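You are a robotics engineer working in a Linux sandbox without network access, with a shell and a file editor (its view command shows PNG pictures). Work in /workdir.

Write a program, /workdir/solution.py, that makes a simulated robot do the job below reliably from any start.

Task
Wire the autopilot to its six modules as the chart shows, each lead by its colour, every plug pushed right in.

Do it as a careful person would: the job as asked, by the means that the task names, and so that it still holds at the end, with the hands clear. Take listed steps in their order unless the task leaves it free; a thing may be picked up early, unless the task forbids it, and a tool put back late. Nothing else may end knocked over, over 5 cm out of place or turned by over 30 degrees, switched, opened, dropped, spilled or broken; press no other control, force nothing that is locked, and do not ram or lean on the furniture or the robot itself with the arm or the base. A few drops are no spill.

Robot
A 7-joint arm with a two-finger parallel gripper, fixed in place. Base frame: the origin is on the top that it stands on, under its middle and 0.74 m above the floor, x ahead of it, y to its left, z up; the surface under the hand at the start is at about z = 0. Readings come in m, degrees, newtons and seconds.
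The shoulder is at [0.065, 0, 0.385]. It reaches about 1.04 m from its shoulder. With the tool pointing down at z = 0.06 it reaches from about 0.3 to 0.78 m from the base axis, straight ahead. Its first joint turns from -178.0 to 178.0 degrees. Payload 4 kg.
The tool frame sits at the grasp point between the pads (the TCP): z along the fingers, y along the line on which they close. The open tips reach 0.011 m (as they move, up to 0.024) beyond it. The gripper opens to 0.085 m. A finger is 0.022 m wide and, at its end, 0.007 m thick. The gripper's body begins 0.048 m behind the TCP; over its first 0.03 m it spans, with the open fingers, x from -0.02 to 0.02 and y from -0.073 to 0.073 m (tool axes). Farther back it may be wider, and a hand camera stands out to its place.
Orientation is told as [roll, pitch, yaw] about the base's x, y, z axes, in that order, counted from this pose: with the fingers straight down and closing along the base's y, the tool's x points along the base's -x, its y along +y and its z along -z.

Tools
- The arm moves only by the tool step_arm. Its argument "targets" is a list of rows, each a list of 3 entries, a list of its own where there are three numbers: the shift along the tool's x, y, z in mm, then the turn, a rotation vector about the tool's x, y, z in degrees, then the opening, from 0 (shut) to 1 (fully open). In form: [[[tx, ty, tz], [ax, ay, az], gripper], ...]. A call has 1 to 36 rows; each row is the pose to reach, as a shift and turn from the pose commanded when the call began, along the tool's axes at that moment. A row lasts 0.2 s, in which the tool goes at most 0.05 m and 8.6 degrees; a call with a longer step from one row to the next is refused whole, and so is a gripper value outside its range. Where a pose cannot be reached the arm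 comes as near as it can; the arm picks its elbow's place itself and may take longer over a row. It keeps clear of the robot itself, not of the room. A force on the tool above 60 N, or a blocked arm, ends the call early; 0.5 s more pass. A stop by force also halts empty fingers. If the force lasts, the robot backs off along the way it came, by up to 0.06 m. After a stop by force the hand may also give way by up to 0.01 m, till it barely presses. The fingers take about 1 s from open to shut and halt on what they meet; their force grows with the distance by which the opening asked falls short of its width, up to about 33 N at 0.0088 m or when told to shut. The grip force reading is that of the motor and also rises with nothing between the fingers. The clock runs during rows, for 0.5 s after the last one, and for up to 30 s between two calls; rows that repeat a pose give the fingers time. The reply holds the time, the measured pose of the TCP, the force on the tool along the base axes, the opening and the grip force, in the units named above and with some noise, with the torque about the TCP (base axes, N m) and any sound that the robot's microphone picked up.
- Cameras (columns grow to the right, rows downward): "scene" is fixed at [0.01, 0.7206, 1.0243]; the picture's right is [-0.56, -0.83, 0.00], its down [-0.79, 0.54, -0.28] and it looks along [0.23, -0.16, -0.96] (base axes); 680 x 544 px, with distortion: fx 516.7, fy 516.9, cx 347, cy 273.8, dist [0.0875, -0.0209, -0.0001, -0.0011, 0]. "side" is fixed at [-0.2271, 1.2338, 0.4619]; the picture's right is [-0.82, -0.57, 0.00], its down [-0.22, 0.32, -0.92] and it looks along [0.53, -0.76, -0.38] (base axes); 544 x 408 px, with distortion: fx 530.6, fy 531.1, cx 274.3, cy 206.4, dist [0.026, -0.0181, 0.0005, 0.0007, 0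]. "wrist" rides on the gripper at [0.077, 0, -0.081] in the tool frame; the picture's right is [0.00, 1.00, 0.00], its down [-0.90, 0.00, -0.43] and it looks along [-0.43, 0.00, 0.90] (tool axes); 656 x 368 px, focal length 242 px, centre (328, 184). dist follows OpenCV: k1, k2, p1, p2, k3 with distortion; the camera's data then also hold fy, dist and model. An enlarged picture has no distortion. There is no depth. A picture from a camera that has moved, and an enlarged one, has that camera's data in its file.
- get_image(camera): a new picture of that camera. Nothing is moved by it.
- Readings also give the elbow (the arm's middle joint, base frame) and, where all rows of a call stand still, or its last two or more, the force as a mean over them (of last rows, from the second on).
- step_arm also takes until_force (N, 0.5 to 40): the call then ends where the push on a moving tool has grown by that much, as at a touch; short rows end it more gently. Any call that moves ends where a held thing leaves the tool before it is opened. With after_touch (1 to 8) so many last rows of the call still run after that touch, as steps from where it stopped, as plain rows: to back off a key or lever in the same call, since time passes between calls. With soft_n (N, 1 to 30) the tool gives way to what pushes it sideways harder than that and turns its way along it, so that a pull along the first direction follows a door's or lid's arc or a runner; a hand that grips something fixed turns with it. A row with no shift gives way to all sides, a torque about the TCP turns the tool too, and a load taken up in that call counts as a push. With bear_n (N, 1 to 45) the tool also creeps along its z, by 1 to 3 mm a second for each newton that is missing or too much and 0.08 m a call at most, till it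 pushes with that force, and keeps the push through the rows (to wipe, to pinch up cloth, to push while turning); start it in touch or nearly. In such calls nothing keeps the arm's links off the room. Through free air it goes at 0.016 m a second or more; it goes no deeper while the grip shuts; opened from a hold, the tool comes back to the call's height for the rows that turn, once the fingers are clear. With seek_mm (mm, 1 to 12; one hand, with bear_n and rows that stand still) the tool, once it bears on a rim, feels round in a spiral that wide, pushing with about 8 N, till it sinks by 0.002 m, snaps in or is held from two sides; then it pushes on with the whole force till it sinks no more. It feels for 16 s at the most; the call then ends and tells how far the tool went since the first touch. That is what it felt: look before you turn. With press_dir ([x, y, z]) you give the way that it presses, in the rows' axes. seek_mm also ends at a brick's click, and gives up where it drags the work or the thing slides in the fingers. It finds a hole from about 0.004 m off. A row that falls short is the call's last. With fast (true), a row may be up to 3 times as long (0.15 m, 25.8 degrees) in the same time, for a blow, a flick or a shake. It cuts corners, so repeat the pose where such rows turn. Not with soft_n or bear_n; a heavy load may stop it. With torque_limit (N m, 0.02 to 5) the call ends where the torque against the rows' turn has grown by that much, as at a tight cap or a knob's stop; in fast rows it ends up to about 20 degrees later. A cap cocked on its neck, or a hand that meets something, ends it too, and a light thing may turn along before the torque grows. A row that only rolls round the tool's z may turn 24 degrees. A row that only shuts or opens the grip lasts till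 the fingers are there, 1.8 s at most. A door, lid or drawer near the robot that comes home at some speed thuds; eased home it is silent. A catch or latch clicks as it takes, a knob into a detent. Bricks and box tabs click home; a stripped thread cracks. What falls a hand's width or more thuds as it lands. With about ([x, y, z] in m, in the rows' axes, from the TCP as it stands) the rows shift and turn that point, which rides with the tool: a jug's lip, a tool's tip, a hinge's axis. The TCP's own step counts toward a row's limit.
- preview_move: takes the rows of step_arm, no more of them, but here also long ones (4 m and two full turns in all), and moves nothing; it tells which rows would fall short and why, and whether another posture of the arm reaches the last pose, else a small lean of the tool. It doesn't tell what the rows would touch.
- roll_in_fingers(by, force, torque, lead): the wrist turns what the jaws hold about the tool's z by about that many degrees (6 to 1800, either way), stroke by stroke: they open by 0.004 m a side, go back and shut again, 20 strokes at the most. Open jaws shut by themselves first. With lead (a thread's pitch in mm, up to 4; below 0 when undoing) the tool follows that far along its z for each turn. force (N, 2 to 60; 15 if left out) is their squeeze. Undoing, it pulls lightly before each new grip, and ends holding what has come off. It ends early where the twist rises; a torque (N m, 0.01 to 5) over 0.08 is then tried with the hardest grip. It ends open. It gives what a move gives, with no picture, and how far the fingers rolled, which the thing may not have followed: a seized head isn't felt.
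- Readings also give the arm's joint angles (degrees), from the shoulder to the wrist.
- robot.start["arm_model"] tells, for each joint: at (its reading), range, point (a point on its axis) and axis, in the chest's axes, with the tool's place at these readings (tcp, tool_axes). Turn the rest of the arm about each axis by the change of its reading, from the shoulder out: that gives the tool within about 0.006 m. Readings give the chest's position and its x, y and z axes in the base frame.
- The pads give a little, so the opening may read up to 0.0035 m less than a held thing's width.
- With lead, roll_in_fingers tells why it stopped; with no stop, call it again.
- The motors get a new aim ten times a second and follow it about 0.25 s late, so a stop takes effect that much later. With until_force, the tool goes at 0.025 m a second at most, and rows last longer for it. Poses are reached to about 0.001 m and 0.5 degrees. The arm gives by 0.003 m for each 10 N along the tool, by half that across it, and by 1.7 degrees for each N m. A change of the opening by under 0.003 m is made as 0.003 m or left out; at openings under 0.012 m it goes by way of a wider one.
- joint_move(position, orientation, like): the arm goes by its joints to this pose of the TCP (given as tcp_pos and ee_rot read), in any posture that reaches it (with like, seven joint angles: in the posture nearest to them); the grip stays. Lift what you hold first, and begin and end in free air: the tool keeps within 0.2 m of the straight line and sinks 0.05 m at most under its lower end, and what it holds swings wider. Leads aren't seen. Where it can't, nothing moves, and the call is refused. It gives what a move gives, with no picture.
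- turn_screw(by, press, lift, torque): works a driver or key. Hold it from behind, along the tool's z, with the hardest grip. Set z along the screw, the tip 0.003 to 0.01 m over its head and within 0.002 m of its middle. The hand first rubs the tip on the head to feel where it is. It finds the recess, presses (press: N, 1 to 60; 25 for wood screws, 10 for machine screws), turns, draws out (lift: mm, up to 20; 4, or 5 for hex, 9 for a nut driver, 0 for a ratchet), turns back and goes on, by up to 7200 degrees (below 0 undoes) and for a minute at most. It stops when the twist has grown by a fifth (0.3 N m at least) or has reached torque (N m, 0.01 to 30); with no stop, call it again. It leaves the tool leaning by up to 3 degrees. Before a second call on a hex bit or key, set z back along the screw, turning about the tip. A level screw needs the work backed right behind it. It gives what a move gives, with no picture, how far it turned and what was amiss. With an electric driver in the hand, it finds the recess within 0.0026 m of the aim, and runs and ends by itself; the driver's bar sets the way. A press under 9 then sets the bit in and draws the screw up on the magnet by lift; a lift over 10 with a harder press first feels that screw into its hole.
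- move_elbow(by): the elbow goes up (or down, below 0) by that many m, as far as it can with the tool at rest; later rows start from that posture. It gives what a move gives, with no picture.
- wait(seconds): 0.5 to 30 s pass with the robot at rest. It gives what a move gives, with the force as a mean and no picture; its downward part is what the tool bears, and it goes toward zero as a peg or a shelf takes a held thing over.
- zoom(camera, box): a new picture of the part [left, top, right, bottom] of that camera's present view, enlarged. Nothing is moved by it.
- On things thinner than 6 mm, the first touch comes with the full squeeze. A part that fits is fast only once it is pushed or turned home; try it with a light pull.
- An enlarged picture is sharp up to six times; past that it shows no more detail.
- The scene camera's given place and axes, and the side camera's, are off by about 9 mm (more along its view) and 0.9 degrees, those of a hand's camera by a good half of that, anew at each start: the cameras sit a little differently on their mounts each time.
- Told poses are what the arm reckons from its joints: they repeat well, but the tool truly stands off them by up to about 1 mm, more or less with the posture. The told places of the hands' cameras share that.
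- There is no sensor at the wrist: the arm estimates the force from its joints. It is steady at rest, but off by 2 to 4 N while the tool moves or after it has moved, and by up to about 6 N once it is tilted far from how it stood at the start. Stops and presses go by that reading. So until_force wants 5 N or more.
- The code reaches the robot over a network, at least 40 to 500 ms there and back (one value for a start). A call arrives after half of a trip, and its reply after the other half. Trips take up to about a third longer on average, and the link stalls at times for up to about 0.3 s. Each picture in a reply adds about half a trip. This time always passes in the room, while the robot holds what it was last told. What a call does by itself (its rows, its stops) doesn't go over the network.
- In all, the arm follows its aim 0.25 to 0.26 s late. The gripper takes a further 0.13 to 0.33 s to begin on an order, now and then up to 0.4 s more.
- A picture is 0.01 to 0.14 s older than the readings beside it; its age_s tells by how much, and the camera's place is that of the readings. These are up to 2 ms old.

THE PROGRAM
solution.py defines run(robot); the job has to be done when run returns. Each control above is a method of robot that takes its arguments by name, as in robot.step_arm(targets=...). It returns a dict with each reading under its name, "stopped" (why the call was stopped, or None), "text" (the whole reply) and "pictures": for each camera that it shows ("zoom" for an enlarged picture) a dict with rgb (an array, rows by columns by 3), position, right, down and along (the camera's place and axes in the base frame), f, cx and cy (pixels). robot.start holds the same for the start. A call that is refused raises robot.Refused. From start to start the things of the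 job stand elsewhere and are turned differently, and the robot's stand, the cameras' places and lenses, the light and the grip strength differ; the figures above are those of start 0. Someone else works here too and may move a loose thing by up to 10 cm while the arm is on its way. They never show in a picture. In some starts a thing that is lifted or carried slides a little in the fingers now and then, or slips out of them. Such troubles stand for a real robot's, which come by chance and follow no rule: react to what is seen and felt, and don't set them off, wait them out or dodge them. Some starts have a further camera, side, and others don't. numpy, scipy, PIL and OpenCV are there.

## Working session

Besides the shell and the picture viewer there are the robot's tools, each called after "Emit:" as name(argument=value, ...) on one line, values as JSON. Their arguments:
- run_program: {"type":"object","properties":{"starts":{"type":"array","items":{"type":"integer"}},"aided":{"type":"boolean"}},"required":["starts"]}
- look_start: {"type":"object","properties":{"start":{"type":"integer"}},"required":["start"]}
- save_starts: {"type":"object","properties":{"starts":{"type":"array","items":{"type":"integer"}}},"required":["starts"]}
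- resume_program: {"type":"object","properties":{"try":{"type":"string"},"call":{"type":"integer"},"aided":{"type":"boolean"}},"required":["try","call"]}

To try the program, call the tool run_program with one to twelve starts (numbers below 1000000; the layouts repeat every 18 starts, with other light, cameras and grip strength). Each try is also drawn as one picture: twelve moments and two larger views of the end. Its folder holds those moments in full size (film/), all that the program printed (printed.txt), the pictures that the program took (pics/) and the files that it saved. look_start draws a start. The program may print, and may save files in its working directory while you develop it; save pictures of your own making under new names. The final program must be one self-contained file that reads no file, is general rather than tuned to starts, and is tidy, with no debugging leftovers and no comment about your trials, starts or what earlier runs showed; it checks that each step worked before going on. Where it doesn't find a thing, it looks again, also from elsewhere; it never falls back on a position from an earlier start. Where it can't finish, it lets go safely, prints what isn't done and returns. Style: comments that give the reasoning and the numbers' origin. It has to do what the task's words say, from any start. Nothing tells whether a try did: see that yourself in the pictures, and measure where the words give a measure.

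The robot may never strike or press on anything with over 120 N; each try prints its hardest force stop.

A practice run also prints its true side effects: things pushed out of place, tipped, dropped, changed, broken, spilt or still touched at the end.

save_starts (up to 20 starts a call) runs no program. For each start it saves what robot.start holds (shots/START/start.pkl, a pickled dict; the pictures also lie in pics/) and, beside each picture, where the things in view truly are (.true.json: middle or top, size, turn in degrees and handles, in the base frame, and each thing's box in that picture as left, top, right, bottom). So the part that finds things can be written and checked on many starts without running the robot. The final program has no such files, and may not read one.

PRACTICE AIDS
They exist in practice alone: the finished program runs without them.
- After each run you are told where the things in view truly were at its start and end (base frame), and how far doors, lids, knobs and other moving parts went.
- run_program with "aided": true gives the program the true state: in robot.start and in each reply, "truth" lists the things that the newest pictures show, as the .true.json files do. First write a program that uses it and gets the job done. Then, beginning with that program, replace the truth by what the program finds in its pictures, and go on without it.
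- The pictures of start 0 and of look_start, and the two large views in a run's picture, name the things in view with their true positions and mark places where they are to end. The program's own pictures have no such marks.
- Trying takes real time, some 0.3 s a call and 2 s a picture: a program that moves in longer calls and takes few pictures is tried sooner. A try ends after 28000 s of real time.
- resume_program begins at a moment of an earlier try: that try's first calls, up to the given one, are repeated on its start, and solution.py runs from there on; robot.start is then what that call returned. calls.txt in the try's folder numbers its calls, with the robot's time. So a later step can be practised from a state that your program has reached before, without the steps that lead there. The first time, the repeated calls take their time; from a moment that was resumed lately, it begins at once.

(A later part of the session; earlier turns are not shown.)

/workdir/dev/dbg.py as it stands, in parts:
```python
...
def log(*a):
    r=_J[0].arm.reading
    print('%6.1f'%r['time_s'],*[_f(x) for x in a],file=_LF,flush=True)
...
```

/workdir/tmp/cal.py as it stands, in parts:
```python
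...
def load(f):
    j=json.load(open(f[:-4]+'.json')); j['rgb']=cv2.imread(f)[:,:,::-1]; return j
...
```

```bash
cd /workdir && sed -n 295,322p src/e_job.py; echo ------; grep -n -A400 'red' runs/029_start108/log.txt | head -90 | cut -c1-220
```

```text
        """
        arm = self.arm
        lowest = min(hand.at([x, y * (opening / 2 + 7), -TIP])[2] for x in (-11, 11) for y in (-1, 1))
        hand = hand.shifted(z=max(0.0, underside(plug) - press_in - lowest))
        self.missed.append(plug.place)
        arm.go(hand.shifted(z=50), hand.shifted(z=22), opening=opening, pace=25.0)
        if arm.move(hand.shifted(z=3), pace=4.0, until_force=8):
            arm.move(hand, pace=3.0)
        elif hand.local(arm.pose.place)[2] > 6.0:
            raise Trouble("there is no room for the fingers beside the plug")
        held = arm.pose.inverse() * plug
        width = arm.grip(0.0)
        log("grip", width, "lean", hand.tilt, pr(held), arm.force)  # DBG
        return width, Pose(held.place * [1, 0, 1], turn(held.rotvec * [1, 1, 0]))

    def gripping(self, plug):
        """The hand's pose for a plug; on the plate the tips stay above the cables there."""
        held = GRIP.raised(-2.0 * self.on_plate(plug.place))
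        return self.arm.within_reach(plug * held.inverse(), held.place)

    def pick(self, plug):
        """Grip a plug by its sides."""
        width, held = self.close_on(plug, self.gripping(plug), OPEN, 1.5)
        # Held askew by a leaning hand, the 14 mm body reads up to 2 mm wider.
        if not 12.0 < width < 16.5:
            raise Trouble("the fingers did not close on the plug's sides")
        self.held, self.missed = held, []

------
10:  32.2 chart [188.  -16.  -27.8   0.    0.   -2. ] [red, yellow, blue, green, white, purple, white, red, green, yellow, purple, blue]
11-  35.1 spot blue 480 [[0.45, [-116.  214.  -17.    3.   -9.  179.]], [0.37, [114. 213. -16.   3.  -1.   1.]]]
12-  35.1 spot blue 75.00 [[0.69, [-115.  215.  -18.   -2.    6. -179.]]]
13-  35.1 spot blue 75.00 [[0.65, [117. 215. -18.   1.   1.   1.]]]
14-  48.3    likeness 0.71 0 0
15-  48.3 plug blue [-115.1  215.1  -16.2   -0.6   -0.1  180. ] 0.41
16-  56.1 grip 14.00 lean 1.22 [  4.9  -0.4 -20.3   1.   -0.   -0. ] [ 2.6 -0.1  2. ]
17-  72.1 held w 14.00 [  4.9  -0.  -20.3   1.   -0.    0. ] -> [  4.6  -0.  -20.3   1.    3.    0. ] 0.60
18-  72.1    shifts CAM {RC IN:[ 0.3 -0.1], CAM:[ 0.3 -0. ], I2C:[ 0.3 -0.3]}
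19-  95.6 push CAM seek -4.50 False [ 3.1  0.6  1.7 -2.3 -3.2  0.1] [-4.5  1.  -4.5] 14.00
20-  99.6 push CAM rock -2.50 True [ 6.8  0.4  1.9  0.  -2.2  0. ] [-6.2 -0.8 -2.3] 14.00
21- 108.1 spot blue 130.00 [[0.70, [-132.  -67.  -17.    5.   -1. -140.]]]
22- 112.6    likeness 0.70 0 0
23- 112.6 plug blue [-132.3  -67.1  -16.3    8.5    3.2 -139.8] 7.00
24- 120.3 grip 14.00 lean 7.00 [  4.9   0.7 -20.5  -0.    0.1   0.1] [-0.1 -1.5  0.6]
25- 124.1 held w 14.00 [  4.9   0.  -20.5  -0.    0.1   0. ] -> [  5.7  -0.  -20.5  -0.    0.1  -0. ] 0.62
26- 124.1    shifts CAMERA {CAMERA:[0.2 0.6]}
27- 134.6 push CAMERA seek -4.50 True [ 7.3 -0.4 -0.3 -0.4  0.5  0.4] [-8.6  0.4  1.1] 14.00
28- 141.5 spot green 480 [[0.47, [-117. -320.  -17.    3.  -10.  179.]], [0.34, [ 114. -319.  -16.   88.   -4.    3.]]]
29- 141.5 spot green 75.00 [[0.70, [-116. -320.  -17.    1.   -6.  179.]]]
30- 141.5 spot green 75.00 [[0.65, [ 116. -320.  -17.    2.    0.   -1.]]]
31- 151.0    likeness 0.62 0 0
32- 151.0 plug green [ 115.  -319.9  -16.7   -0.1    0.3   -0. ] 0.35
33- 158.9 grip 14.00 lean 0.35 [  4.8   0.1 -20.2  -0.2  -0.2   0.1] [0.8 0.8 0.8]
34- 171.8 held w 14.00 [  4.8   0.  -20.2  -0.2  -0.2   0. ] -> [  4.   -0.  -20.2  -0.2   2.8  -0. ] 0.58
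35- 171.8    shifts I2C {I2C:[-0.1  0.2], GPS port:[-0.1  0.2]}
36- 183.4 push I2C seek -4.50 True [ 6.2  0.3  0.2  0.6 -2.5  0.4] [-8.9 -0.9  3. ] 14.00
37- 194.1 spot green 130.00 [[0.57, [-135.   69.  -17.   -0.    1.  150.]]]
38- 199.6    likeness 0.60 0 0
39- 199.6 plug green [-135.2   68.7  -16.    -9.7    2.1  149.9] 7.36
40- 208.2 grip 14.00 lean 7.36 [  5.4   0.2 -20.    0.1  -0.   -0.1] [0.5 0.9 1.7]
41- 212.2 held w 14.00 [  5.4   0.  -20.    0.1  -0.    0. ] -> [  5.9   0.  -20.    0.1  -0.    0. ] 0.53
42- 212.2    shifts RANGE {RANGE:[ 0.3 -0.5]}
43- 221.2 push RANGE seek -4.50 True [ 7.7 -0.1  0.2  0.8 -0.3 -0.1] [-8.4  1.   1.4] 14.00
44- 233.3 spot yellow 480 [[0.43, [-117. -215.  -15.   -9. -123. -128.]], [0.27, [ 114. -216.  -17.   -5.    3.    2.]]]
45- 233.3 spot yellow 75.00 [[0.72, [-117. -216.  -17.    2.    7.  179.]]]
46- 233.3 spot yellow 75.00 [[0.64, [ 116. -216.  -18.   -2.    1.   -1.]]]
47- 242.8    likeness 0.70 0 0
48- 242.8 plug yellow [ 114.7 -215.2  -16.7    0.2   -0.1    0.1] 0.24
49- 250.9 grip 14.00 lean 0.24 [  5.    0.3 -20.2   0.3  -0.1   0.4] [ 0.3 -1.2 -0.3]
50- 262.7 held w 14.00 [  5.    0.  -20.2   0.3  -0.1   0. ] -> [  4.8   0.  -20.2  -1.2   2.9   0. ] 0.60
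51- 262.7    shifts RC IN {TELEM:[-0.2  0. ], RC IN:[-0.2  0.1]}
52- 274.5 push RC IN seek -4.50 True [ 7.1  0.2 -0.1  0.4 -1.2  0.4] [-8.2 -0.6  2.5] 14.00
53- 283.8 spot yellow 130.00 [[0.67, [-134.  -41.  -17.    0.    0. -145.]]]
54- 289.1    likeness 0.72 0 0
55- 289.1 plug yellow [-134.   -41.3  -16.1    7.5    2.6 -145.2] 6.00
56- 297.1 grip 14.00 lean 6.00 [  4.6   0.3 -21.   -0.1  -0.   -0.1] [3.5 0.2 1.3]
57- 301.7 held w 14.00 [  4.6   0.  -21.   -0.1  -0.    0. ] -> [  5.1   0.  -21.   -0.1   3.   -0. ] 0.63
58- 301.7    shifts RECEIVER {RECEIVER:[ 0.8 -0.2]}
59- 314.2 push RECEIVER seek -4.50 True [ 7.1 -0.4 -0.1 -1.8 -1.8  0.4] [-9.9 -0.4  0.6] 14.00
60- 321.3 spot white 480 [[0.40, [-118. -268.  -17.    5.    4.  177.]], [0.28, [ 115. -266.  -15.   93.    1.  -13.]], [0.19, [74. -0. -9. -1.  0. -1.]], [0.18, [74. 29. -9.  1.  0.  1.]], [0.15, [-91. 114.  -6.  66. -6
61- 321.3 spot white 75.00 [[0.71, [-117. -267.  -17.    5.  -10.  177.]], [0.21, [-132. -270.  -14.   77.   71.   65.]], [0.12, [ -74. -321.  -15.   68.  -69.  -69.]]]
62- 321.3 spot white 75.00 [[0.52, [ 116. -267.  -17.    6.    2.   -2.]]]
63- 337.8    likeness 0.64 0 0
64- 337.8 plug white [ 114.6 -266.4  -16.7    0.1    0.5    0.1] 0.47
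65- 345.4 grip 14.00 lean 0.47 [  4.9   0.5 -20.3   0.2  -0.1   0.1] [ 1.1 -1.4  1.9]
66- 357.8 held w 14.00 [  4.9   0.  -20.3   0.2  -0.1   0. ] -> [  4.9  -0.  -20.3   0.2  -0.1   0. ] 0.55
67- 357.8    shifts GPS port {GPS port:[-0.1  0.6], MOTOR:[-0.1  0.6]}
68- 367.6 push GPS port seek -4.50 True [ 7.3  0.  -0.4 -0.2 -1.4  0.3] [-6.9  1.   2. ] 14.00
69- 378.3 spot white 130.00 [[0.67, [-133.   44.  -17.   -8.    0.  147.]], [0.22, [-89. 148.  -8.  -7.   0.  88.]]]
70- 385.9    likeness 0.67 0 0
71- 385.9 plug white [-132.5   43.   -16.    -9.5    2.5  147.1] 7.36
72- 394.2 grip 14.00 lean 7.36 [  4.8   0.1 -20.    0.   -0.   -0.2] [0.2 0.9 0.5]
73- 399.1 held w 14.00 [  4.8   0.  -20.    0.   -0.    0. ] -> [  5.5   0.  -20.    0.   -0.   -0. ] 0.38
74- 399.1    shifts GPS {GPS:[-0.3 -0.6]}
75- 410.0 push GPS seek -4.50 True [ 8.1  0.  -0.2  0.7  0.3  0.1] [-8.4 -0.6  3. ] 14.00
76: 422.1 spot red 480 [[0.46, [-117.  319.  -17.   -6.  -16. -178.]], [0.34, [112. 318. -16.  95.  -4.   1.]]]
77: 422.1 spot red 75.00 [[0.70, [-117.  320.  -17.   -2.   -8. -178.]]]
78: 422.1 spot red 75.00 [[0.67, [115. 320. -17.  -4.   0.   0.]]]
79- 435.4    likeness 0.68 0 0
80: 435.4 plug red [-116.7  319.4  -16.5    1.1    1.1 -179.9] 0.97
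81- 443.6 grip 0.00 lean 20.50 [ 22.   -0.5 -21.6  19.3  -3.    0.3] [-0.4 -1.3 -0.3]
82- 443.6 TROUBLE TELEM the fingers did not close on the cable
83- 453.8 coarse [282.7 509.7  30.    0.    0.    0.2] 0.66
84: 456.5 spot red 480 [[0.45, [-117.  319.  -17.   -4.  -14. -178.]], [0.32, [112. 317. -16.  96.  -4.   3.]]]
85: 456.5 spot red 75.00 [[0.71, [-117.  319.  -17.   -3.   -9. -178.]]]
86: 456.5 spot red 75.00 [[0.67, [115. 320. -17.  -4.   1.   0.]]]
87- 466.8    likeness 0.64 0 0
88: 466.8 plug red [114.1 318.8 -16.4  -0.5   0.2  -0.2] 0.55
89- 476.0 grip 0.00 lean 31.00 [ 21.9  -1.2 -31.1 -29.3  11.7   0.1] [0.6 0.5 0.1]
90- 476.0 TROUBLE TELEM the fingers did not close on the cable
91- 482.4 coarse [282.7 509.7  30.    0.    0.    0.2] 0.66
92: 485.1 spot red 480 [[0.43, [-117.  319.  -17.   -5.  -18. -176.]], [0.36, [113. 319. -16. -11.  -4.  -2.]]]
93: 485.1 spot red 75.00 [[0.70, [-117.  320.  -17.   -3.   -9. -178.]]]
94: 485.1 spot red 75.00 [[0.68, [115. 320. -17.  -4.   1.   1.]]]
95- 498.1    likeness 0.70 0 0
96: 498.1 plug red [-116.4  319.6  -16.3   -1.2   -1.   179.9] 1.00
97- 508.0 grip 0.00 lean 19.76 [  4.3  -0.1 -23.6  18.9  -2.8  -0.1] [ 0.6 -1.2  2.5]
98- 508.0 TROUBLE TELEM the fingers did not close on the plug's sides
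99- 519.6 coarse [282.7 509.7  30.    0.    0.    0.2] 0.65
```

```bash
cd /workdir && cat dev/dbg.py dev/model.py dev/e6.py; cat build.sh
```

```text
import pickle as _pk
_J=[None,0]
_LF=open('log.txt','w'); _CF=open('moves.txt','w')
def hook(job):
    _J[0]=job
    arm=job.arm; step=arm.step
    def logged(shifts,**o):
        p=arm.pose; t0=arm.reading['time_s']; ok=step(shifts,**o); r=arm.reading
        print('%6.1f %4.1fs %2d rows'%(r['time_s'],r['time_s']-t0,len(shifts)),'miss',arm.pose.place-shifts[-1].place,'at',arm.pose.place,'h %.1f t %.1f'%(arm.pose.heading,arm.pose.tilt),'F',arm.force,'w %.1f'%arm.width,'q',np.round(r['joint angles']).astype(int),r.get('heard',''),r['stopped'] or '',*[l for l in r['text'].split('\n') if not l.startswith(('time_s','tcp_pos','ee_rot','contact_f','wrist_t','grip_w','finger_f','joint a','elbow','chest','mean f','joints allow','heard'))],file=_CF,flush=True)
        return ok
    arm.step=logged
def _f(a):
    if isinstance(a,(float,np.floating)): return '%.2f'%a
    if isinstance(a,(list,tuple)): return '['+', '.join(_f(x) for x in a)+']'
    if isinstance(a,dict): return '{'+', '.join(k+':'+_f(x) for k,x in a.items())+'}'
    return str(a)
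def log(*a):
    r=_J[0].arm.reading
    print('%6.1f'%r['time_s'],*[_f(x) for x in a],file=_LF,flush=True)
def dump(name,/,**k):
    _J[1]+=1
    k['q']=_J[0].arm.reading['joint angles']; k['t']=_J[0].arm.reading['time_s']
    _pk.dump(k,open('d%03d_%s.pkl'%(_J[1],name),'wb'))
def vd(view):
    return dict(rgb=view.rgb.astype(np.uint8),told=(view.told.place,view.told.axes),cam=(view.camera.place,view.camera.axes),focal=view.focal,centre=view.centre)
def pd(p): return (p.place,p.axes)
def pr(p): return np.r_[p.place,Rotation.from_matrix(p.axes).as_rotvec(degrees=True)]
np.set_printoptions(precision=1,suppress=True,linewidth=200)
MODEL={'point':[[0.06, 0.0, -0.1283], [0.0654, -0.0005, 0.0], [0.0797, 0.0919, 0.1886], [0.0814, 0.1843, 0.3777], [0.0525, 0.357, 0.2645], [0.0409, 0.445, 0.2067], [0.0408, 0.4451, 0.0393]],'tcp': [0.0408, 0.4452, -0.1028]}
def resumed(robot,rig,error,opening):
    robot.start.setdefault('arm_model',MODEL)
    robot.start['pictures']=robot.get_image(camera='wrist')['pictures']
    job=Job(robot); hook(job); job.rig=job.bench=rig; job.eye.error=np.array(error,float); job.arm.opening=opening
    return job
WIRING={'TELEM':'red','MODEM':'red','RC IN':'yellow','RECEIVER':'yellow','CAM':'blue','CAMERA':'blue','I2C':'green','RANGE':'green','GPS port':'white','GPS':'white','MOTOR':'purple','ESC':'purple'}
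def taken_up(robot,rig,error,chart,seated,opening=22):
    job=resumed(robot,Pose(rig[:3],attitude(rig[3])),error,opening)
    job.level=rig[2]; job.chart=job.rig.shifted(*chart,-27.8); job.calibrated=True; job.wiring=WIRING; job.seated=set(seated)
    return job
def run(robot):
    job=resumed(robot,Pose([283.1,508.6,30.7],attitude(2.2)),[-0.2,-2.6,1.2,0.4,0.2,-0.1],22)
    job.level=30.7; job.chart=job.rig.shifted(188,-16,-27.8); job.calibrated=True
    arm=job.arm
    plug=job.measure('red',job.rig*Pose([-116.7,319.6,-17],attitude(180)))
    def pic(n): dump('x',view=vd(job.eye.zoom(arm.pose.at([5,0,-20]),90)),name=n,hand=pd(arm.pose))
    for k in range(3):
        about=vec(22,0,-20)
        hand=arm.within_reach(Pose(plug.place,attitude(plug.heading)).shifted(*-about),about-[22,0,0])
        ground=plug.place[2]-abs(plug.axes[2])@BODY
        lowest=min(hand.at([x,y*12,-TIP])[2] for x in (-11,11) for y in (-1,1))
        hand=hand.shifted(z=ground-lowest)
        arm.go(hand.shifted(z=50),hand.shifted(z=22),opening=14.0,pace=25.0)
        arm.move(hand,pace=4.0); print('down',pr(hand.inverse()*arm.pose),hand.tilt,arm.force); pic('down')
        w=arm.grip(0); print('w',w,pr(hand.inverse()*arm.pose),arm.force); pic('shut')
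        here=arm.pose
        to=here.place+job.rig.axes@vec(0,-115 if k!=1 else 115,0)
        arm.go(here.shifted(z=15),job.above(to,here.heading,25),pace=15); pic('carried')
        print(arm.move(job.above(to,here.heading,MAT_Z+TIP),pace=4,until_force=5),arm.width)
        job.let_go()
        job.lying['red']=arm.pose.shifted(22,0,-20)
        plug=job.locate('red',1); print(pr(job.rig.inverse()*plug))
    arm.grip(0); dump('x',view=vd(job.eye.zoom(arm.pose.at([-11,0,-15]),50)),name='fingers',hand=pd(arm.pose))
#!/bin/bash
cd /workdir
if [ "$1" = final ]; then cat src/[a-z]_*.py | grep -v '# DBG$' > solution.py; else cat src/[a-z]_*.py dev/dbg.py "$@" > solution.py; fi
python3 -m py_compile solution.py && python3 -m pyflakes solution.py 2>/dev/null; wc -l solution.py
```

```bash
cd /workdir && sed -n 283,299p src/e_job.py; grep -E 'plug red|grip|TROUBLE' runs/029_start108/log.txt | sed -n 9,90p | cut -c1-170; echo; awk '$1>430 && $1<450' runs/029_start108/moves.txt | cut -c1-260; echo; grep -E 'plug red|grip 0|grip 1\.|grip 2\.|TROUBLE' runs/029_start10[67]/log.txt runs/028_start105/log.txt | cut -c1-170
```

```text
            if plug is not None and not any(self.begun(name, plug) for name in self.seated):
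                return plug
        raise Trouble("no loose %s plug is to be seen" % colour)

    # ---- taking and leaving a plug

    def close_on(self, plug, hand, opening, press_in):
        """Lower the open fingers to a pose by a plug and shut them: the width and pose held.

        A leaning hand meets the ground with one finger first, which may go `press_in` mm
        deeper: it rises again in closing, and the other stays low on the plug. Where
        something stops the fingers sooner, they shut there.
        """
        arm = self.arm
        lowest = min(hand.at([x, y * (opening / 2 + 7), -TIP])[2] for x in (-11, 11) for y in (-1, 1))
        hand = hand.shifted(z=max(0.0, underside(plug) - press_in - lowest))
        self.missed.append(plug.place)
 435.4 plug red [-116.7  319.4  -16.5    1.1    1.1 -179.9] 0.97
 443.6 grip 0.00 lean 20.50 [ 22.   -0.5 -21.6  19.3  -3.    0.3] [-0.4 -1.3 -0.3]
 443.6 TROUBLE TELEM the fingers did not close on the cable
 466.8 plug red [114.1 318.8 -16.4  -0.5   0.2  -0.2] 0.55
 476.0 grip 0.00 lean 31.00 [ 21.9  -1.2 -31.1 -29.3  11.7   0.1] [0.6 0.5 0.1]
 476.0 TROUBLE TELEM the fingers did not close on the cable
 498.1 plug red [-116.4  319.6  -16.3   -1.2   -1.   179.9] 1.00
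 508.0 grip 0.00 lean 19.76 [  4.3  -0.1 -23.6  18.9  -2.8  -0.1] [ 0.6 -1.2  2.5]
 508.0 TROUBLE TELEM the fingers did not close on the plug's sides
 532.3 plug red [114.1 318.7 -16.2  -0.6   0.5   0.1] 0.76
 540.5 grip 0.00 lean 32.27 [  4.7  -0.2 -28.6 -30.3  13.3   0.1] [ 1.4 -3.1  0.8]
 540.5 TROUBLE TELEM the fingers did not close on the plug's sides
 563.0 plug red [-116.2  324.7  -16.1   -1.2   -1.1  178.4] 1.04
 571.4 grip 0.00 lean 21.00 [ 21.9  -0.4 -22.4  20.   -2.3   0.4] [0.4 0.7 2.1]
 571.4 TROUBLE TELEM the fingers did not close on the cable
 594.5 plug red [114.5 323.1 -16.6  -0.7  -0.    0.2] 0.73
 603.5 grip 0.00 lean 31.50 [ 21.8  -0.3 -31.3 -29.9  12.2   0.2] [ 0.3 -0.6  2.1]
 603.5 TROUBLE TELEM the fingers did not close on the cable
 627.1 plug red [-116.2  324.6  -16.2   -1.1   -1.8  178.4] 1.38
 635.7 grip 0.00 lean 20.77 [  5.5  -0.7 -23.3  19.2  -2.5   0.4] [2.2 1.  2.1]
 635.7 TROUBLE TELEM the fingers did not close on the plug's sides
 658.3 plug red [114.2 323.1 -16.4   0.2   0.4   0.8] 0.45
 666.5 grip 0.00 lean 32.99 [  5.   -0.3 -29.2 -30.3  13.4  -0.3] [ 0.  -0.3  0.9]
 666.5 TROUBLE TELEM the fingers did not close on the plug's sides
 696.9 grip 14.40 lean 10.35 [  4.9   0.3 -20.9  10.   -1.5   0.3] [1.5 0.6 3.6]
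 763.0 grip 14.00 lean 7.30 [  4.9   0.5 -21.9  -0.    0.1   0.2] [ 1.3 -0.   4.1]
 878.8 plug red [-116.5  329.5  -15.8   -0.9   -1.   176.9] 0.88
 886.7 grip 0.00 lean 22.00 [ 22.4  -0.8 -22.8  21.1  -2.3   0.1] [ 1.6 -0.7  2. ]
 886.7 TROUBLE TELEM the fingers did not close on the cable
 909.5 plug red [113.7 326.2 -16.5  -0.5   0.1   1.1] 0.53
 917.7 grip 0.00 lean 32.50 [ 22.1  -0.8 -31.3 -30.4  12.6  -0.2] [ 0.5 -0.9  0.6]
 917.7 TROUBLE TELEM the fingers did not close on the cable
 941.8 plug red [-116.8  329.9  -16.2   -1.3   -1.8  176.8] 1.44
 949.7 grip 0.00 lean 21.78 [  4.7  -0.1 -23.8  20.5  -2.1   0.4] [ 0.5 -2.1  3.5]
 949.7 TROUBLE TELEM the fingers did not close on the plug's sides
 974.4 plug red [113.7 326.3 -16.5   0.5   0.4   1.9] 0.70
 982.4 grip 0.00 lean 33.82 [  4.9   0.5 -29.8 -30.3  14.   -0.4] [1.7 0.  0.9]
 982.4 TROUBLE TELEM the fingers did not close on the plug's sides
1005.2 plug red [-116.4  333.5  -16.1   -1.    -0.6  176.7] 0.75
1013.0 grip 0.00 lean 23.00 [ 22.   -0.8 -23.3  22.1  -2.2  -0. ] [ 1.1 -0.9  1. ]
1013.0 TROUBLE TELEM the fingers did not close on the cable
1037.3 plug red [113.8 329.3 -16.9   0.6   0.2   2. ] 0.68
1045.4 grip 0.00 lean 33.00 [ 22.1  -0.9 -32.5 -29.3  13.5  -0.2] [-0.1 -0.1  0.5]
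1045.4 TROUBLE TELEM the fingers did not close on the cable
1068.2 plug red [-116.4  333.2  -15.9   -1.8   -0.4  176.1] 1.20
1077.0 grip 0.00 lean 22.40 [  5.2  -0.1 -23.3  22.   -1.9   0.5] [ 2.  -1.6  2.8]
1077.0 TROUBLE TELEM the fingers did not close on the plug's sides
1102.2 plug red [113.8 329.3 -16.9   0.7   0.3   2.5] 0.73
1110.5 grip 0.00 lean 34.48 [  5.1  -0.1 -30.  -30.9  14.7  -0.5] [ 0.7 -0.8  2.7]
1110.5 TROUBLE TELEM the fingers did not close on the plug's sides
1215.2 plug red [-116.4  337.2  -15.7   -1.1   -0.3  175. ] 0.74
1223.1 grip 0.00 lean 23.50 [ 21.4   0.2 -22.9  23.2  -1.5  -0.1] [0.3 1.2 2.3]
1223.1 TROUBLE TELEM the fingers did not close on the cable
1249.0 plug red [113.4 332.2 -16.9   0.6   0.1   2.5] 0.58
1258.2 grip 0.00 lean 33.50 [ 21.1  -0.9 -32.6 -30.1  13.9  -0.1] [ 0.5 -0.8  1.5]
1258.2 TROUBLE TELEM the fingers did not close on the cable
1283.0 plug red [-116.3  337.2  -15.5   -1.4   -1.5  175. ] 1.34
1292.1 grip 0.00 lean 23.09 [  4.2  -0.3 -24.2  21.9  -1.4   0.3] [ 1.3 -1.3  1.9]
1292.1 TROUBLE TELEM the fingers did not close on the plug's sides
1318.5 plug red [113.4 331.8 -16.5   0.2   0.4   3. ] 0.50
1326.6 grip 0.00 lean 35.04 [  4.9  -0.2 -30.2 -31.6  15.2  -0.3] [-0.6  1.6  0.1]
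1326.6 TROUBLE TELEM the fingers did not close on the plug's sides
1350.5 plug red [-116.   342.7  -16.3   -1.3   -0.5  174.2] 0.93
1359.3 grip 0.00 lean 24.50 [ 21.3  -0.8 -23.2  24.1  -1.    0. ] [ 3.1 -0.7  0.2]
1359.3 TROUBLE TELEM the fingers did not close on the cable
1385.1 plug red [113.5 334.3 -16.7   0.5   0.4   3. ] 0.61
1393.4 grip 0.00 lean 34.00 [ 21.8  -0.3 -32.4 -30.4  15.   -0. ] [3.  0.  1.1]
1393.4 TROUBLE TELEM the fingers did not close on the cable
1416.5 plug red [-115.9  342.5  -15.9   -1.6    3.6  174.2] 2.58
1424.5 grip 0.00 lean 24.29 [  5.    0.1 -24.6  26.7  -1.5   0.4] [ 1.4 -0.1  1.5]
1424.5 TROUBLE TELEM the fingers did not close on the plug's sides
1453.4 plug red [-115.6  346.3  -16.    -2.6    3.   173.2] 2.61
1462.6 grip 0.00 lean 25.00 [ 22.    0.1 -24.2  26.8   0.4   0.3] [ 1.8 -0.  -0.1]
1462.6 TROUBLE TELEM the fingers did not close on the cable

 431.6  9.5s 22 rows miss [-0.1  0.3  0.3] at [161.5 746.  154.5] h -161.6 t 9.4 F [ 0.1 -0.1 -1.4] w 22.0 q [ 85  70  11  33 -12  68 -59]  
 433.3  1.7s  4 rows miss [-0.3  0.2 -0.2] at [148.5 768.4  86.8] h -176.9 t 10.2 F [0.5 0.4 1.4] w 22.0 q [ 86  79  13  25 -14  67 -76]  
 435.4  2.1s  3 rows miss [ 0.4 -0.7 -0.4] at [142.6 877.3  86.6] h -177.9 t 31.1 F [ 0.  -0.1  0.7] w 22.0 q [ 87  83  13  22 -16  44 -77]  
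 438.9  3.5s  6 rows miss [0.4 0.2 0.2] at [176.  808.4  58.2] h -178.6 t 20.3 F [-0.5  1.6  1.4] w 14.0 q [ 85  80  15  31 -17  50 -74]  
 440.8  1.9s  5 rows miss [ 0.7 -0.   0.8] at [177.3 814.8  41. ] h -178.6 t 20.4 F [1.7 0.2 0.9] w 14.0 q [ 85  83  15  26 -17  51 -75]  
 442.0  1.2s  2 rows miss [ 0.1  0.2 -0.5] at [176.8 816.1  36.9] h -178.6 t 20.3 F [-0.3 -0.7  0.7] w 14.0 q [ 84  84  15  25 -17  52 -75]  
 443.6  1.6s  1 rows miss [-0.1 -0.   0.4] at [176.6 815.9  37.7] h -178.1 t 20.3 F [-0.4 -1.3 -0.3] w 0.0 q [ 84  84  15  25 -17  52 -74]  
 445.2  1.6s  1 rows miss [-0.1 -0.   0.2] at [176.6 815.9  37.6] h -178.1 t 20.3 F [-0.5 -1.6 -0.6] w 22.0 q [ 84  84  15  25 -17  52 -74]  
 446.8  1.6s  4 rows miss [-0.3 -0.3  0.2] at [174.2 800.1  80. ] h -178.1 t 20.4 F [-1.   0.3  0. ] w 22.0 q [ 85  76  14  36 -17  48 -73]  

runs/029_start106/log.txt: 420.9 plug red [-118.   320.3  -17.4   -0.7    0.   180. ] 0.42
runs/029_start106/log.txt: 428.8 grip 1.70 lean 19.50 [ 22.1   0.  -22.6  19.4  -3.   -0.2] [1.  0.3 2.2]
runs/029_start106/log.txt: 445.1 TROUBLE TELEM the plug lies awkwardly, so it is laid afresh first
runs/029_start106/log.txt: 463.1 plug red [-131.6   -5.9  -16.3  -10.4    0.4  169.6] 6.97
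runs/029_start106/log.txt: 510.3 plug red [-129.1  -19.5  -14.7   19.4    7.5 -137.6] 16.09
runs/029_start106/log.txt: 652.8 plug red [-11.8 107.9  -0.4   0.3   0.7  87.7] 0.67
runs/029_start106/log.txt: 670.4 plug red [76.7 73.  -0.5 -0.   0.5  0.3] 0.53
runs/029_start107/log.txt: 400.0 plug red [-116.7  319.2  -16.1    0.4    0.2 -179.9] 0.30
runs/029_start107/log.txt: 407.1 grip 0.30 lean 20.50 [ 22.3   0.3 -22.9  20.3  -3.5   0.4] [-0.3 -0.2  1.5]
runs/029_start107/log.txt: 407.1 TROUBLE TELEM the fingers did not close on the cable
runs/029_start107/log.txt: 427.4 plug red [116.3 320.1 -16.9   0.9   0.   -0.5] 0.92
runs/029_start107/log.txt: 434.9 grip 0.00 lean 31.00 [ 20.9  -1.5 -31.8 -28.   11.3  -0.3] [-0.2  0.1  1.5]
runs/029_start107/log.txt: 434.9 TROUBLE TELEM the fingers did not close on the cable
runs/029_start107/log.txt: 455.7 plug red [-117.   319.3  -16.9    0.3    0.7 -179.6] 0.47
runs/029_start107/log.txt: 498.1 plug red [-133.8    1.   -15.8   11.6    4.5 -138.1] 9.60
runs/029_start107/log.txt: 633.2 plug red [-10.8 107.9  -0.1   1.4  -0.9  88.1] 1.45
runs/029_start107/log.txt: 652.5 plug red [76.5 72.3 -0.1 -0.5 -0.2  0.1] 0.56
runs/028_start105/log.txt: 379.6 plug red [114.8 319.8 -16.9   0.3   0.1  -0.1] 0.34
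runs/028_start105/log.txt: 387.5 grip 1.50 lean 15.50 [ 21.5  -0.1 -25.5 -14.2   5.7   0.1] [-0.1  1.5  0.4]
runs/028_start105/log.txt: 400.5 TROUBLE TELEM the plug lies awkwardly, so it is laid afresh first
runs/028_start105/log.txt: 418.0 plug red [-123.7  -43.1  -16.2    9.2    3.1 -139.7] 7.45
runs/028_start105/log.txt: 460.7 plug red [-133.1  -13.9  -15.    12.7    2.5 -155.8] 9.29
runs/028_start105/log.txt: 599.2 plug red [-10.4 107.6   0.3   1.2   0.1  89.1] 1.12
runs/028_start105/log.txt: 616.8 plug red [77.2 71.7  0.  -0.5  0.5  0.8] 0.70
```

```bash
cd /workdir && cat src/c_plug.py; sed -n 1,60p src/b_rig.py
```

```text
# ------------------------------------------------------------------ plugs

# A plug's frame: the middle of its body, x out of the nose, z through the flat side.
# Its sizes are triangulated from wrist pictures.
BODY = vec(10.0, 7.0, 5.0)      # half sizes; the edges are rounded by 0.8 mm
NOSE = vec(3.5, 4.5, 2.0)
NOSE_TIP = BODY[0] + 2 * NOSE[0]
BOOT = ((-10.0, 3.2), (-16.0, 2.0))   # x and radius at both ends of the cable's cone
WHOLE = LEFT, RIGHT, ENDS, METAL, CONE = range(5)   # the parts of its outline
SHELL = LEFT, RIGHT, ENDS


def underside(plug):
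    """The height of a plug's lowest point."""
    return plug.place[2] - abs(plug.axes[2]) @ (BODY - 0.8) - 0.8


def plug_edges():
    """Points on a plug's edges: place, direction, the two faces there, rounding, part."""
    rows, unit = [], np.eye(3)
    for middle, half, rounding in ((0.0, BODY, 0.8), (BODY[0] + NOSE[0], NOSE, 0.2)):
        for along, (i, j) in enumerate(((1, 2), (0, 2), (0, 1))):
            for a, b in itertools.product((unit[i], -unit[i]), (unit[j], -unit[j])):
                if middle and a[0] < 0:
                    continue
                part = METAL if middle else ENDS if along else LEFT if a[1] > 0 else RIGHT
                for s in np.linspace(-1, 1, max(2, int(half[along] * 0.8))) * (half[along] - 1.2):
                    place = middle * unit[0] + (a + b) * (half - rounding) + s * unit[along]
                    rows.append([*place, *unit[along], *a, *b, rounding, part])
    for x, radius in np.linspace(*BOOT, 9)[1::2]:
        rows += [[x, 0, 0, side, 0, 0, 0, 0, 0, 0, 0, 0, radius, CONE] for side in (1, -1)]
    rows = np.array(rows)
    return rows[:, 0:3], rows[:, 3:6], rows[:, 6:9], rows[:, 9:12], rows[:, 12], rows[:, 13]


PLUG_EDGES = plug_edges()


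def silhouette(eye_point):
    """The plug's outline as seen from a point of its frame: places, directions, parts."""
    place, along, face_a, face_b, rounding, part = PLUG_EDGES
    sight = eye_point - place
    normal = np.cross(along, sight)
    normal /= np.linalg.norm(normal, axis=1, keepdims=True)
    normal[(normal * (face_a + face_b)).sum(1) < 0] *= -1
    rim = ((normal * face_a).sum(1) > -0.02) & ((normal * face_b).sum(1) > -0.02)
    place = place + rounding[:, None] * normal
    # The body hides what lies behind it, and gives no contrast to the cone before it.
    ends = (np.array([-BODY, BODY])[:, None] - place) / (sight + 1e-9)
    enter, leave = ends.min(0).max(1), ends.max(0).min(1)
    covered = (enter < leave) & np.where(part == METAL, leave > 0, part == CONE)
    keep = rim & ~covered
    return place[keep], along[keep], part[keep]


def edge_field(rgb, blur, pixels_per_mm):
    """Edges as vectors of doubled angle, of length near 1 however strong the edge is.

    Logarithms make an edge in the hand's shadow count like one in the light.
    """
    sigma = max(0.7, blur * pixels_per_mm)
    image = cv2.GaussianBlur(np.log(rgb + 15), (0, 0), sigma)
    gx, gy = (cv2.Sobel(image, cv2.CV_32F, *order, ksize=1) * sigma for order in ((1, 0), (0, 1)))
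    xx, yy, xy = (gx * gx).sum(2), (gy * gy).sum(2), (gx * gy).sum(2)
    nearby = cv2.dilate(xx + yy, np.ones((int(4 * sigma) | 1,) * 2))
    # The 0.1 is about a step of 7 % in brightness: fainter edges count for less.
    return np.dstack([xx - yy, 2 * xy]) / (nearby + 0.1 ** 2)[..., None]


def edge_support(view, field, places, axes, outline):
    """For many poses at once, the edge strength at each point of the plug's outline."""
    points = places[:, None] + outline[0] @ axes.transpose(0, 2, 1)
    uv = view.project(points)
    d = view.project(points + outline[1] @ axes.transpose(0, 2, 1)) - uv
    edges = cv2.remap(field, np.clip(uv, -1e4, 1e4).astype(np.float32), None, cv2.INTER_LINEAR)
    dx, dy = d[..., 0], d[..., 1]
    across = edges[..., 0] * (dy * dy - dx * dx) - edges[..., 1] * 2 * dx * dy
    return across / (dx * dx + dy * dy + 1e-9)


def fit_plug(views, guess, spread, blurs):
    """The plug pose near a guess whose outline lies best on the pictures' edges.

    `spread` tells how far off the guess may be, in mm along and degrees about its own
    axes. Random poses are drawn and narrowed round the best, on ever sharper edges.
    """
    random = np.random.default_rng(0)
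    spread = np.array(spread, float)
    views = [view.around(guess.place, 40.0) for view in views]
    mean, cover, pose = np.zeros(6), np.eye(6), guess
    for blur in blurs:
        fields = [edge_field(view.rgb, blur, view.pixels_per_mm(guess.place)) for view in views]
        cover = cover + np.diag(np.minimum(vec(1, 1, 1, 4, 4, 4) * blur / spread, 1) ** 2) / 4
        for _ in range(6):
            draws = random.multivariate_normal(mean, cover, 500)
            places = guess.at(draws[:, :3] * spread[:3])
            axes = guess.axes @ turn(draws[:, 3:] * spread[3:])
            support = np.mean([edge_support(view, field, places, axes,
                                            silhouette(pose.local(view.camera.place))).mean(1)
                               for view, field in zip(views, fields)], 0)
            # A slight pull to the guess decides whatever the pictures leave open.
            best = draws[np.argsort(0.01 * (draws ** 2).sum(1) - support)[:50]]
            mean, cover = best.mean(0), 0.8 * np.cov(best.T) + 0.2 * cover
            pose = guess * Pose(mean[:3] * spread[:3], turn(mean[3:] * spread[3:]))
    return pose


def likeness(view, plug, colour, blur, parts=WHOLE):
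    """From 0 to 1, how surely the picture shows a plug of that colour in that pose.

    Its body has to have the colour, and every part of its outline has to lie on an edge.
    """
    view = view.around(plug.place, 40.0)
    field = edge_field(view.rgb, blur, view.pixels_per_mm(plug.place))
    outline = silhouette(plug.local(view.camera.place))
    support = edge_support(view, field, plug.place[None], plug.axes[None], outline)[0]
    means = [support[outline[2] == part].mean() for part in parts if part in outline[2]]
    body = view.sample(grid(plug, np.arange(-7, 8), np.arange(-4, 5)))
    return float(colour_map(body, colour).mean() * np.exp(np.log(np.clip(means, 0.02, 1)).mean()))


def spot_plugs(view, colour, points, free):
    """Plugs of a colour that lie flat or on a side: (likeness, pose), best first.

    `points` is a square grid at the height of their tops; `free` tells where one can be.
    """
    cell = points[0, 1, 0] - points[0, 0, 0]
    top = view.sample(points)
    field = edge_field(top, 1.3, 1 / cell)
    # Seen from above, a body is a rectangle of edges round a patch of its colour.
    places, directions, parts = silhouette(vec(0, 0, 1e4))
    headings, shapes = np.arange(0, 180, 12), []
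    for heading in headings:
        pattern, axes = np.zeros((2, 25, 25), np.float32), attitude(heading)
        for place, (dx, dy, _) in zip(places[parts <= ENDS] @ axes.T, directions[parts <= ENDS] @ axes.T):
            i, j = np.rint(place[:2] / cell).astype(int) + 12
            pattern[:, j, i] += vec(dy * dy - dx * dx, -2 * dx * dy) / np.sum(parts <= ENDS)
        shapes.append(sum(cv2.filter2D(field[..., k], -1, pattern[k]) for k in (0, 1)))
    patch = cv2.erode(cv2.blur(colour_map(top, colour), (3, 3)), np.ones((5, 5)))
    score = np.max(shapes, 0) * patch * view.shows(points, 10) * free
    found = []
    for _ in range(8):
        j, i = np.unravel_index(score.argmax(), score.shape)
        if score[j, i] < 0.15:
            break
        heading = headings[np.argmax([shape[j, i] for shape in shapes])]
        fits = []
        for roll, depth in ((0, BODY[2]), (90, 2 * BODY[2] - BODY[1])):
            for about in (0, 180):
                guess = Pose(points[j, i] - depth * UP, attitude(heading + about) @ turn([roll, 0, 0]))
                fit = fit_plug([view], guess, [2, 2, 1.5, 6, 6, 6], (1.0, 0.5))
                fits.append((likeness(view, fit, colour, 0.5), fit))
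            if max(f[0] for f in fits) > 0.4:
                break
        found.append(max(fits, key=lambda f: f[0]))
        cv2.circle(score, (int(i), int(j)), int(14 / cell), 0.0, -1)
    return sorted(found, key=lambda f: -f[0])


def triangulate_plug(views, guess, colour, plugged):
    """A plug's pose from close pictures, or None unless two of them show it.

    One outline fits several poses, so the pictures are first fitted together, from several
    starts. Then each is fitted by itself, so that a slight error in a camera's pose can't
    smear the outline, and the lines of sight give the place.
    """
    # A socket hides a plug's nose, and holds it level to within 4 degrees.
    parts, shifts, rolls, spread = ((SHELL, (0, -3, 3), (0,), [2.5, 2.5, 0.7, 2, 3, 3]) if plugged else
                                    (WHOLE, (0, -7, 7), (0, 90, 45, -45), [3, 3, 4, 12, 10, 8]))
    best, fits = 0.0, []
    for shift, roll in itertools.product(shifts, rolls):
        rough = fit_plug(views, guess * Pose([shift, 0, 0], turn([roll, 0, 0])), spread, (1.5, 0.8))
        fine = [(view, fit_plug([view], rough, [1.5, 1.5, 1.5, 5, 5, 5], (0.6, 0.3, 0.15))) for view in views]
        scores = [likeness(view, fit, colour, 0.3, parts) for view, fit in fine]
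        # A true fit scores 0.45 to 0.75 in each picture, a false one mostly under 0.25.
        second = sorted(scores)[-2]
        if second > best:
            best, fits = second, [pair for pair, score in zip(fine, scores) if score >= second]
        if best > 0.5:
            break
    log("   likeness", best, shift, roll)  # DBG
    if best < 0.3:
        return None
    weights = []
    for view, fit in fits:
        ray = fit.place - view.camera.place
        # Along its ray a picture tells only by the plug's size, some thirty times less well.
        weights.append(np.eye(3) - 0.999 * np.outer(ray, ray) / (ray @ ray))
    place = np.linalg.solve(sum(weights), sum(w @ fit.place for w, (_, fit) in zip(weights, fits)))
    axes = Rotation.from_matrix([fit.axes for _, fit in fits]).mean().as_matrix()
    # A plug is the same either way up.
    return Pose(place, axes if axes[2, 2] >= 0 else axes * [1, -1, -1])


def fit_held_plug(view, expected):
    """A held plug's pose and the mean edge strength on it.

    The fingers fix its middle and its heading, and crowd its sides with edges of their
    own, so only the edges that run across it are used. One picture can't tell a shift
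    along the plug from one along the fingers; it is taken to be the first.
    """
    # x, z and the spans in y of: back below and beside the cone, back top, front top, nose.
    edges = [(-9.8, -4.8, (3.6, 5.6)), (-9.4, 4.9, (1, 3, 5)), (9.8, 4.8, (1, 3, 5)), (NOSE_TIP, 2, (2,))]
    places = np.array([(x, side * y, z) for x, z, ys in edges for y in ys for side in (1, -1)])
    outline = places, np.tile([0.0, 1.0, 0.0], (len(places), 1))
    view = view.around(expected.place, 40.0)
    field = edge_field(view.rgb, 0.4, view.pixels_per_mm(expected.place))
    shift, roll, pitch = (m.ravel() for m in np.meshgrid(
        np.arange(-10, 10.1, 0.25), np.arange(-24, 24.1, 1.5), np.arange(-24, 24.1, 3.0)))
    middles = expected.at(np.outer(shift, [1, 0, 0]))
    axes = expected.axes @ turn(np.c_[roll, pitch, 0 * roll])
    support = np.concatenate([edge_support(view, field, middles[part], axes[part], outline).mean(1)
                              for part in np.array_split(np.arange(len(shift)), 4)])
    # Where the picture leaves it open, the plug has stayed as it was.
    best = np.argmax(support - 0.01 * abs(shift) - 0.003 * abs(roll) - 0.008 * abs(pitch))
    return Pose(middles[best], axes[best]), float(support[best])


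# ------------------------------------------------------------------ colours

# Hue (middle, half width) and the saturation from which a colour counts; the
# wooden top has hue 38 and saturation 0.5, so yellow has to be stricter.
HUES = {"red": (0, 16, 0.45), "yellow": (50, 10, 0.6), "green": (125, 32, 0.3),
        "teal": (177, 18, 0.3), "blue": (220, 22, 0.4), "purple": (280, 26, 0.3)}


def hsv(rgb):
    return cv2.split(cv2.cvtColor(np.ascontiguousarray(rgb / 255, np.float32), cv2.COLOR_RGB2HSV))


def colour_map(rgb, name):
    """How much each pixel looks like a named colour, from 0 to 1."""
    hue, saturation, value = hsv(rgb)
    if name == "dark":
        return ramp(value, 0.42, 0.28) * ramp(value, 0.0, 0.02)
    if name == "white":
        return ramp(saturation, 0.36, 0.26) * ramp(value, 0.15, 0.3)
    if name == "grey":
        return ramp(saturation, 0.2, 0.1) * ramp(value, 0.3, 0.45)
    middle, half, least = HUES[name]
    return (ramp(np.abs(wrap(hue - middle)), half + 5, half - 3)
            * ramp(saturation, least - 0.08, least + 0.08) * ramp(value, 0.04, 0.1))


# ------------------------------------------------------------------ the rig

# The rig's own dimensions, triangulated from wrist pictures. Its frame: x towards
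# the autopilot, y to the left, z = 0 at the height of the sockets.
PLATE_Z, MAT_Z, TABLE_Z = -13.5, -21.8, -27.8
PORTS = ["TELEM", "RC IN", "CAM", "I2C", "GPS port", "MOTOR"]
MODULES = {"GPS": (45, 1), "MODEM": (-10, 1), "RANGE": (-65, 1),
           "RECEIVER": (45, -1), "ESC": (-10, -1), "CAMERA": (-65, -1)}
# A socket's pose: the middle of its mouth, x pointing in.
SOCKETS = {name: Pose([86.8, 72.6 - 29.04 * k, 0], attitude(0)) for k, name in enumerate(PORTS)}
SOCKETS.update({name: Pose([x, 117.6 * side, 0], attitude(90 * side))
                for name, (x, side) in MODULES.items()})
# What the rig looks like from above, in groups: how many mm they may stray, and coloured points.
RIG_LOOKS = [(0, [("red", 45, -139, 12), ("green", -10, -139, 12), ("blue", -10, 139, 12), ("teal", -65, 139, 12)]),
             (0, [("dark", 110, y, 12) for y in (-75, -50, -25, 0, 25, 50, 75)] + [("dark", -65, -139, 12)]
              + [("grey", x, y, 12) for x in (-70, 55) for y in (-80, 0, 80)]
              + [("grey", 105, y, 12) for y in (-130, 130)])]
SOCKET_HEIGHT = 30.0   # over the robot's top; only a first guess, it is measured later


def search_rig(views, looks, middle, half, headings, cell):
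    """The rig's pose that best explains some pictures, and a score up to 1.

    A point counts if any picture shows its colour. The groups' scores are multiplied,
    so that all of them have to be there.
    """
    steps, rim = np.arange(-half - 350, half + 350, cell), int(350 / cell)
    inner, box, maps = len(steps) - 2 * rim, int(30 / cell) | 1, {}
    for stray, group in looks:
        for name, z in {(name, z) for name, _, _, z in group}:
            level = grid(Pose([*middle[:2], SOCKET_HEIGHT + z], np.eye(3)), steps, steps)
            seen = np.max([cv2.blur(colour_map(view.sample(level), name), (box, box)) for view in views], 0)
```

```bash
cd /workdir && ls runs | tail -50 | tr '\n' ' '; echo; python3 - <<'E'
import glob,re
res={}
for f in sorted(glob.glob('runs/02*_start*/log.txt')):
    st=int(re.search(r'start(\d+)',f).group(1)); col=None; seen=set()
    for l in open(f):
        m=re.search(r' plug (\w+) \[\s*([-\d.]+)\s+([-\d.]+)',l)
        if m: col=m.group(1); xy=(float(m.group(2)),float(m.group(3)))
        m=re.search(r' grip ([\d.]+) lean ([\d.]+)',l)
        if m and col and abs(xy[1])>200 and float(m.group(2))>5 and col not in seen:
            seen.add(col); print(f.split('/')[1],'layout',st%18,col,xy,'w',m.group(1),'lean',m.group(2))
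E
```

```text
007_start8 008_start4 009_start4 010_start4 011_start4 012_start0 012_start4 012_start8 013_start0 013_start4 013_start8 014_start4 015_start4 016_start4 017_start0 017_start1 017_start2 017_start3 017_start5 017_start9 018_start0 019_start18 019_start19 019_start20 019_start21 019_start22 019_start23 019_start24 019_start25 019_start26 019_start27 019_start28 019_start29 023_start0 024_start20 025_start20 026_start0 027_start0 028_start100 028_start101 028_start102 028_start103 028_start104 028_start105 029_start106 029_start107 029_start108 029_start109 029_start111 029_start112 
028_start100 layout 10 red (-117.1, 319.5) w 14.80 lean 10.09
028_start101 layout 11 red (110.6, 320.9) w 14.30 lean 5.24
028_start102 layout 12 red (-116.9, 320.1) w 14.80 lean 8.67
028_start105 layout 15 red (114.8, 319.8) w 1.50 lean 15.50
028_start105 layout 15 purple (114.5, 266.8) w 14.70 lean 8.05
029_start106 layout 16 red (-118.0, 320.3) w 1.70 lean 19.50
029_start106 layout 16 purple (-117.4, 267.8) w 14.90 lean 9.68
029_start107 layout 17 red (-116.7, 319.2) w 0.30 lean 20.50
029_start107 layout 17 purple (-118.0, 266.4) w 14.70 lean 10.41
029_start108 layout 0 red (-116.7, 319.4) w 0.00 lean 20.50
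029_start108 layout 0 purple (-117.0, 267.1) w 14.40 lean 10.35
029_start111 layout 3 red (-116.4, 319.8) w 14.40 lean 8.87
```

```bash
cd /workdir && python3 - <<'E'
import json,glob,numpy as np
for s in range(18):
    things={}
    for f in glob.glob('shots/%d/pics/*.true.json'%s)+glob.glob('shots/%d/*.true.json'%s):
        d=json.load(open(f))
        d=d if isinstance(d,list) else d.get('things',d)
        for t in d: things[t['name']]=t
    if s==0: print(list(things)); print(list(things.values())[0])
    out=[]
    for n,t in things.items():
        if 'plug' in n or 'lead' in n:
            p=t.get('middle') or t.get('top')
            out.append((n,int(1000*np.hypot(p[0]-0.062,p[1]))))
    print(s,[o for o in sorted(out) if o[1]>740])
E
```

```text
['red signal lead', 'red plug', 'yellow signal lead', 'yellow plug', 'blue signal lead', 'blue plug', 'green signal lead', 'green plug', 'white signal lead', 'white plug', 'purple signal lead']
{'name': 'red signal lead', 'centre': [0.272, 0.828, 0.011], 'corners': [[0.17, 0.825, 0.014], [0.17, 0.825, 0.014], [0.374, 0.832, 0.014], [0.374, 0.832, 0.014]], 'top_z': 0.014, 'box': [197, 287, 253, 371]}Traceback (most recent call last):
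  File "<stdin>", line 13, in <module>
TypeError: 'NoneType' object is not subscriptable
```

```bash
cd /workdir && python3 - <<'E'
import json,glob,numpy as np
for s in range(18):
    things={}
    for f in glob.glob('shots/%d/pics/*.true.json'%s)+glob.glob('shots/%d/*.true.json'%s):
        d=json.load(open(f))
        d=d if isinstance(d,list) else d.get('things',d)
        for t in d:
            if 'signal lead' in t['name']: things[t['name']]=t
    out=[]
    for n,t in things.items():
        c=np.array(t['corners'])
        r=sorted(set(int(1000*np.hypot(p[0]-0.062,p[1])) for p in c))
        out.append((n.split()[0],r[0],r[-1]))
    print(s,sorted(out,key=lambda o:-o[1]))
E
```

```text
0 [('red', 832, 888), ('purple', 779, 839), ('blue', 728, 793), ('yellow', 317, 445), ('white', 271, 414), ('green', 227, 385)]
1 [('red', 733, 800), ('purple', 681, 752), ('blue', 630, 707), ('yellow', 236, 397), ('white', 198, 377), ('green', 168, 362)]
2 [('red', 766, 828), ('purple', 714, 780), ('blue', 663, 734), ('yellow', 258, 406), ('white', 216, 381), ('green', 178, 360)]
3 [('red', 771, 831), ('purple', 719, 783), ('blue', 667, 737), ('yellow', 262, 407), ('white', 219, 380), ('green', 180, 360)]
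4 [('red', 732, 796), ('purple', 680, 748), ('blue', 629, 702), ('yellow', 229, 387), ('white', 190, 365), ('green', 157, 349)]
5 [('red', 781, 841), ('purple', 729, 793), ('blue', 678, 746), ('yellow', 271, 413), ('white', 228, 386), ('green', 188, 364)]
6 [('red', 741, 801), ('purple', 690, 753), ('blue', 639, 706), ('yellow', 231, 379), ('white', 189, 355), ('green', 152, 337)]
7 [('red', 784, 841), ('purple', 732, 793), ('blue', 680, 745), ('yellow', 269, 406), ('white', 224, 377), ('green', 182, 354)]
8 [('green', 788, 838), ('white', 735, 790), ('yellow', 684, 741), ('blue', 266, 390), ('purple', 218, 360), ('red', 173, 334)]
9 [('red', 712, 776), ('purple', 660, 728), ('blue', 609, 683), ('yellow', 211, 374), ('white', 173, 354), ('green', 144, 340)]
10 [('red', 778, 837), ('purple', 726, 789), ('blue', 675, 742), ('yellow', 267, 408), ('white', 223, 381), ('green', 183, 359)]
11 [('red', 686, 753), ('purple', 634, 707), ('blue', 583, 661), ('yellow', 193, 367), ('white', 160, 351), ('green', 140, 342)]
12 [('red', 776, 836), ('purple', 724, 789), ('blue', 673, 742), ('yellow', 267, 411), ('white', 224, 384), ('green', 185, 363)]
13 [('red', 731, 788), ('purple', 679, 740), ('blue', 628, 694), ('yellow', 219, 368), ('white', 177, 345), ('green', 141, 328)]
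14 [('red', 733, 801), ('purple', 681, 754), ('blue', 631, 708), ('yellow', 237, 401), ('white', 200, 380), ('green', 171, 366)]
15 [('red', 757, 810), ('purple', 704, 761), ('blue', 653, 714), ('yellow', 238, 373), ('white', 192, 344), ('green', 149, 323)]
16 [('red', 831, 887), ('purple', 778, 838), ('blue', 727, 791), ('yellow', 315, 443), ('white', 269, 412), ('green', 225, 384)]
17 [('red', 831, 887), ('purple', 778, 838), ('blue', 727, 791), ('yellow', 315, 443), ('white', 269, 412), ('green', 225, 384)]
```

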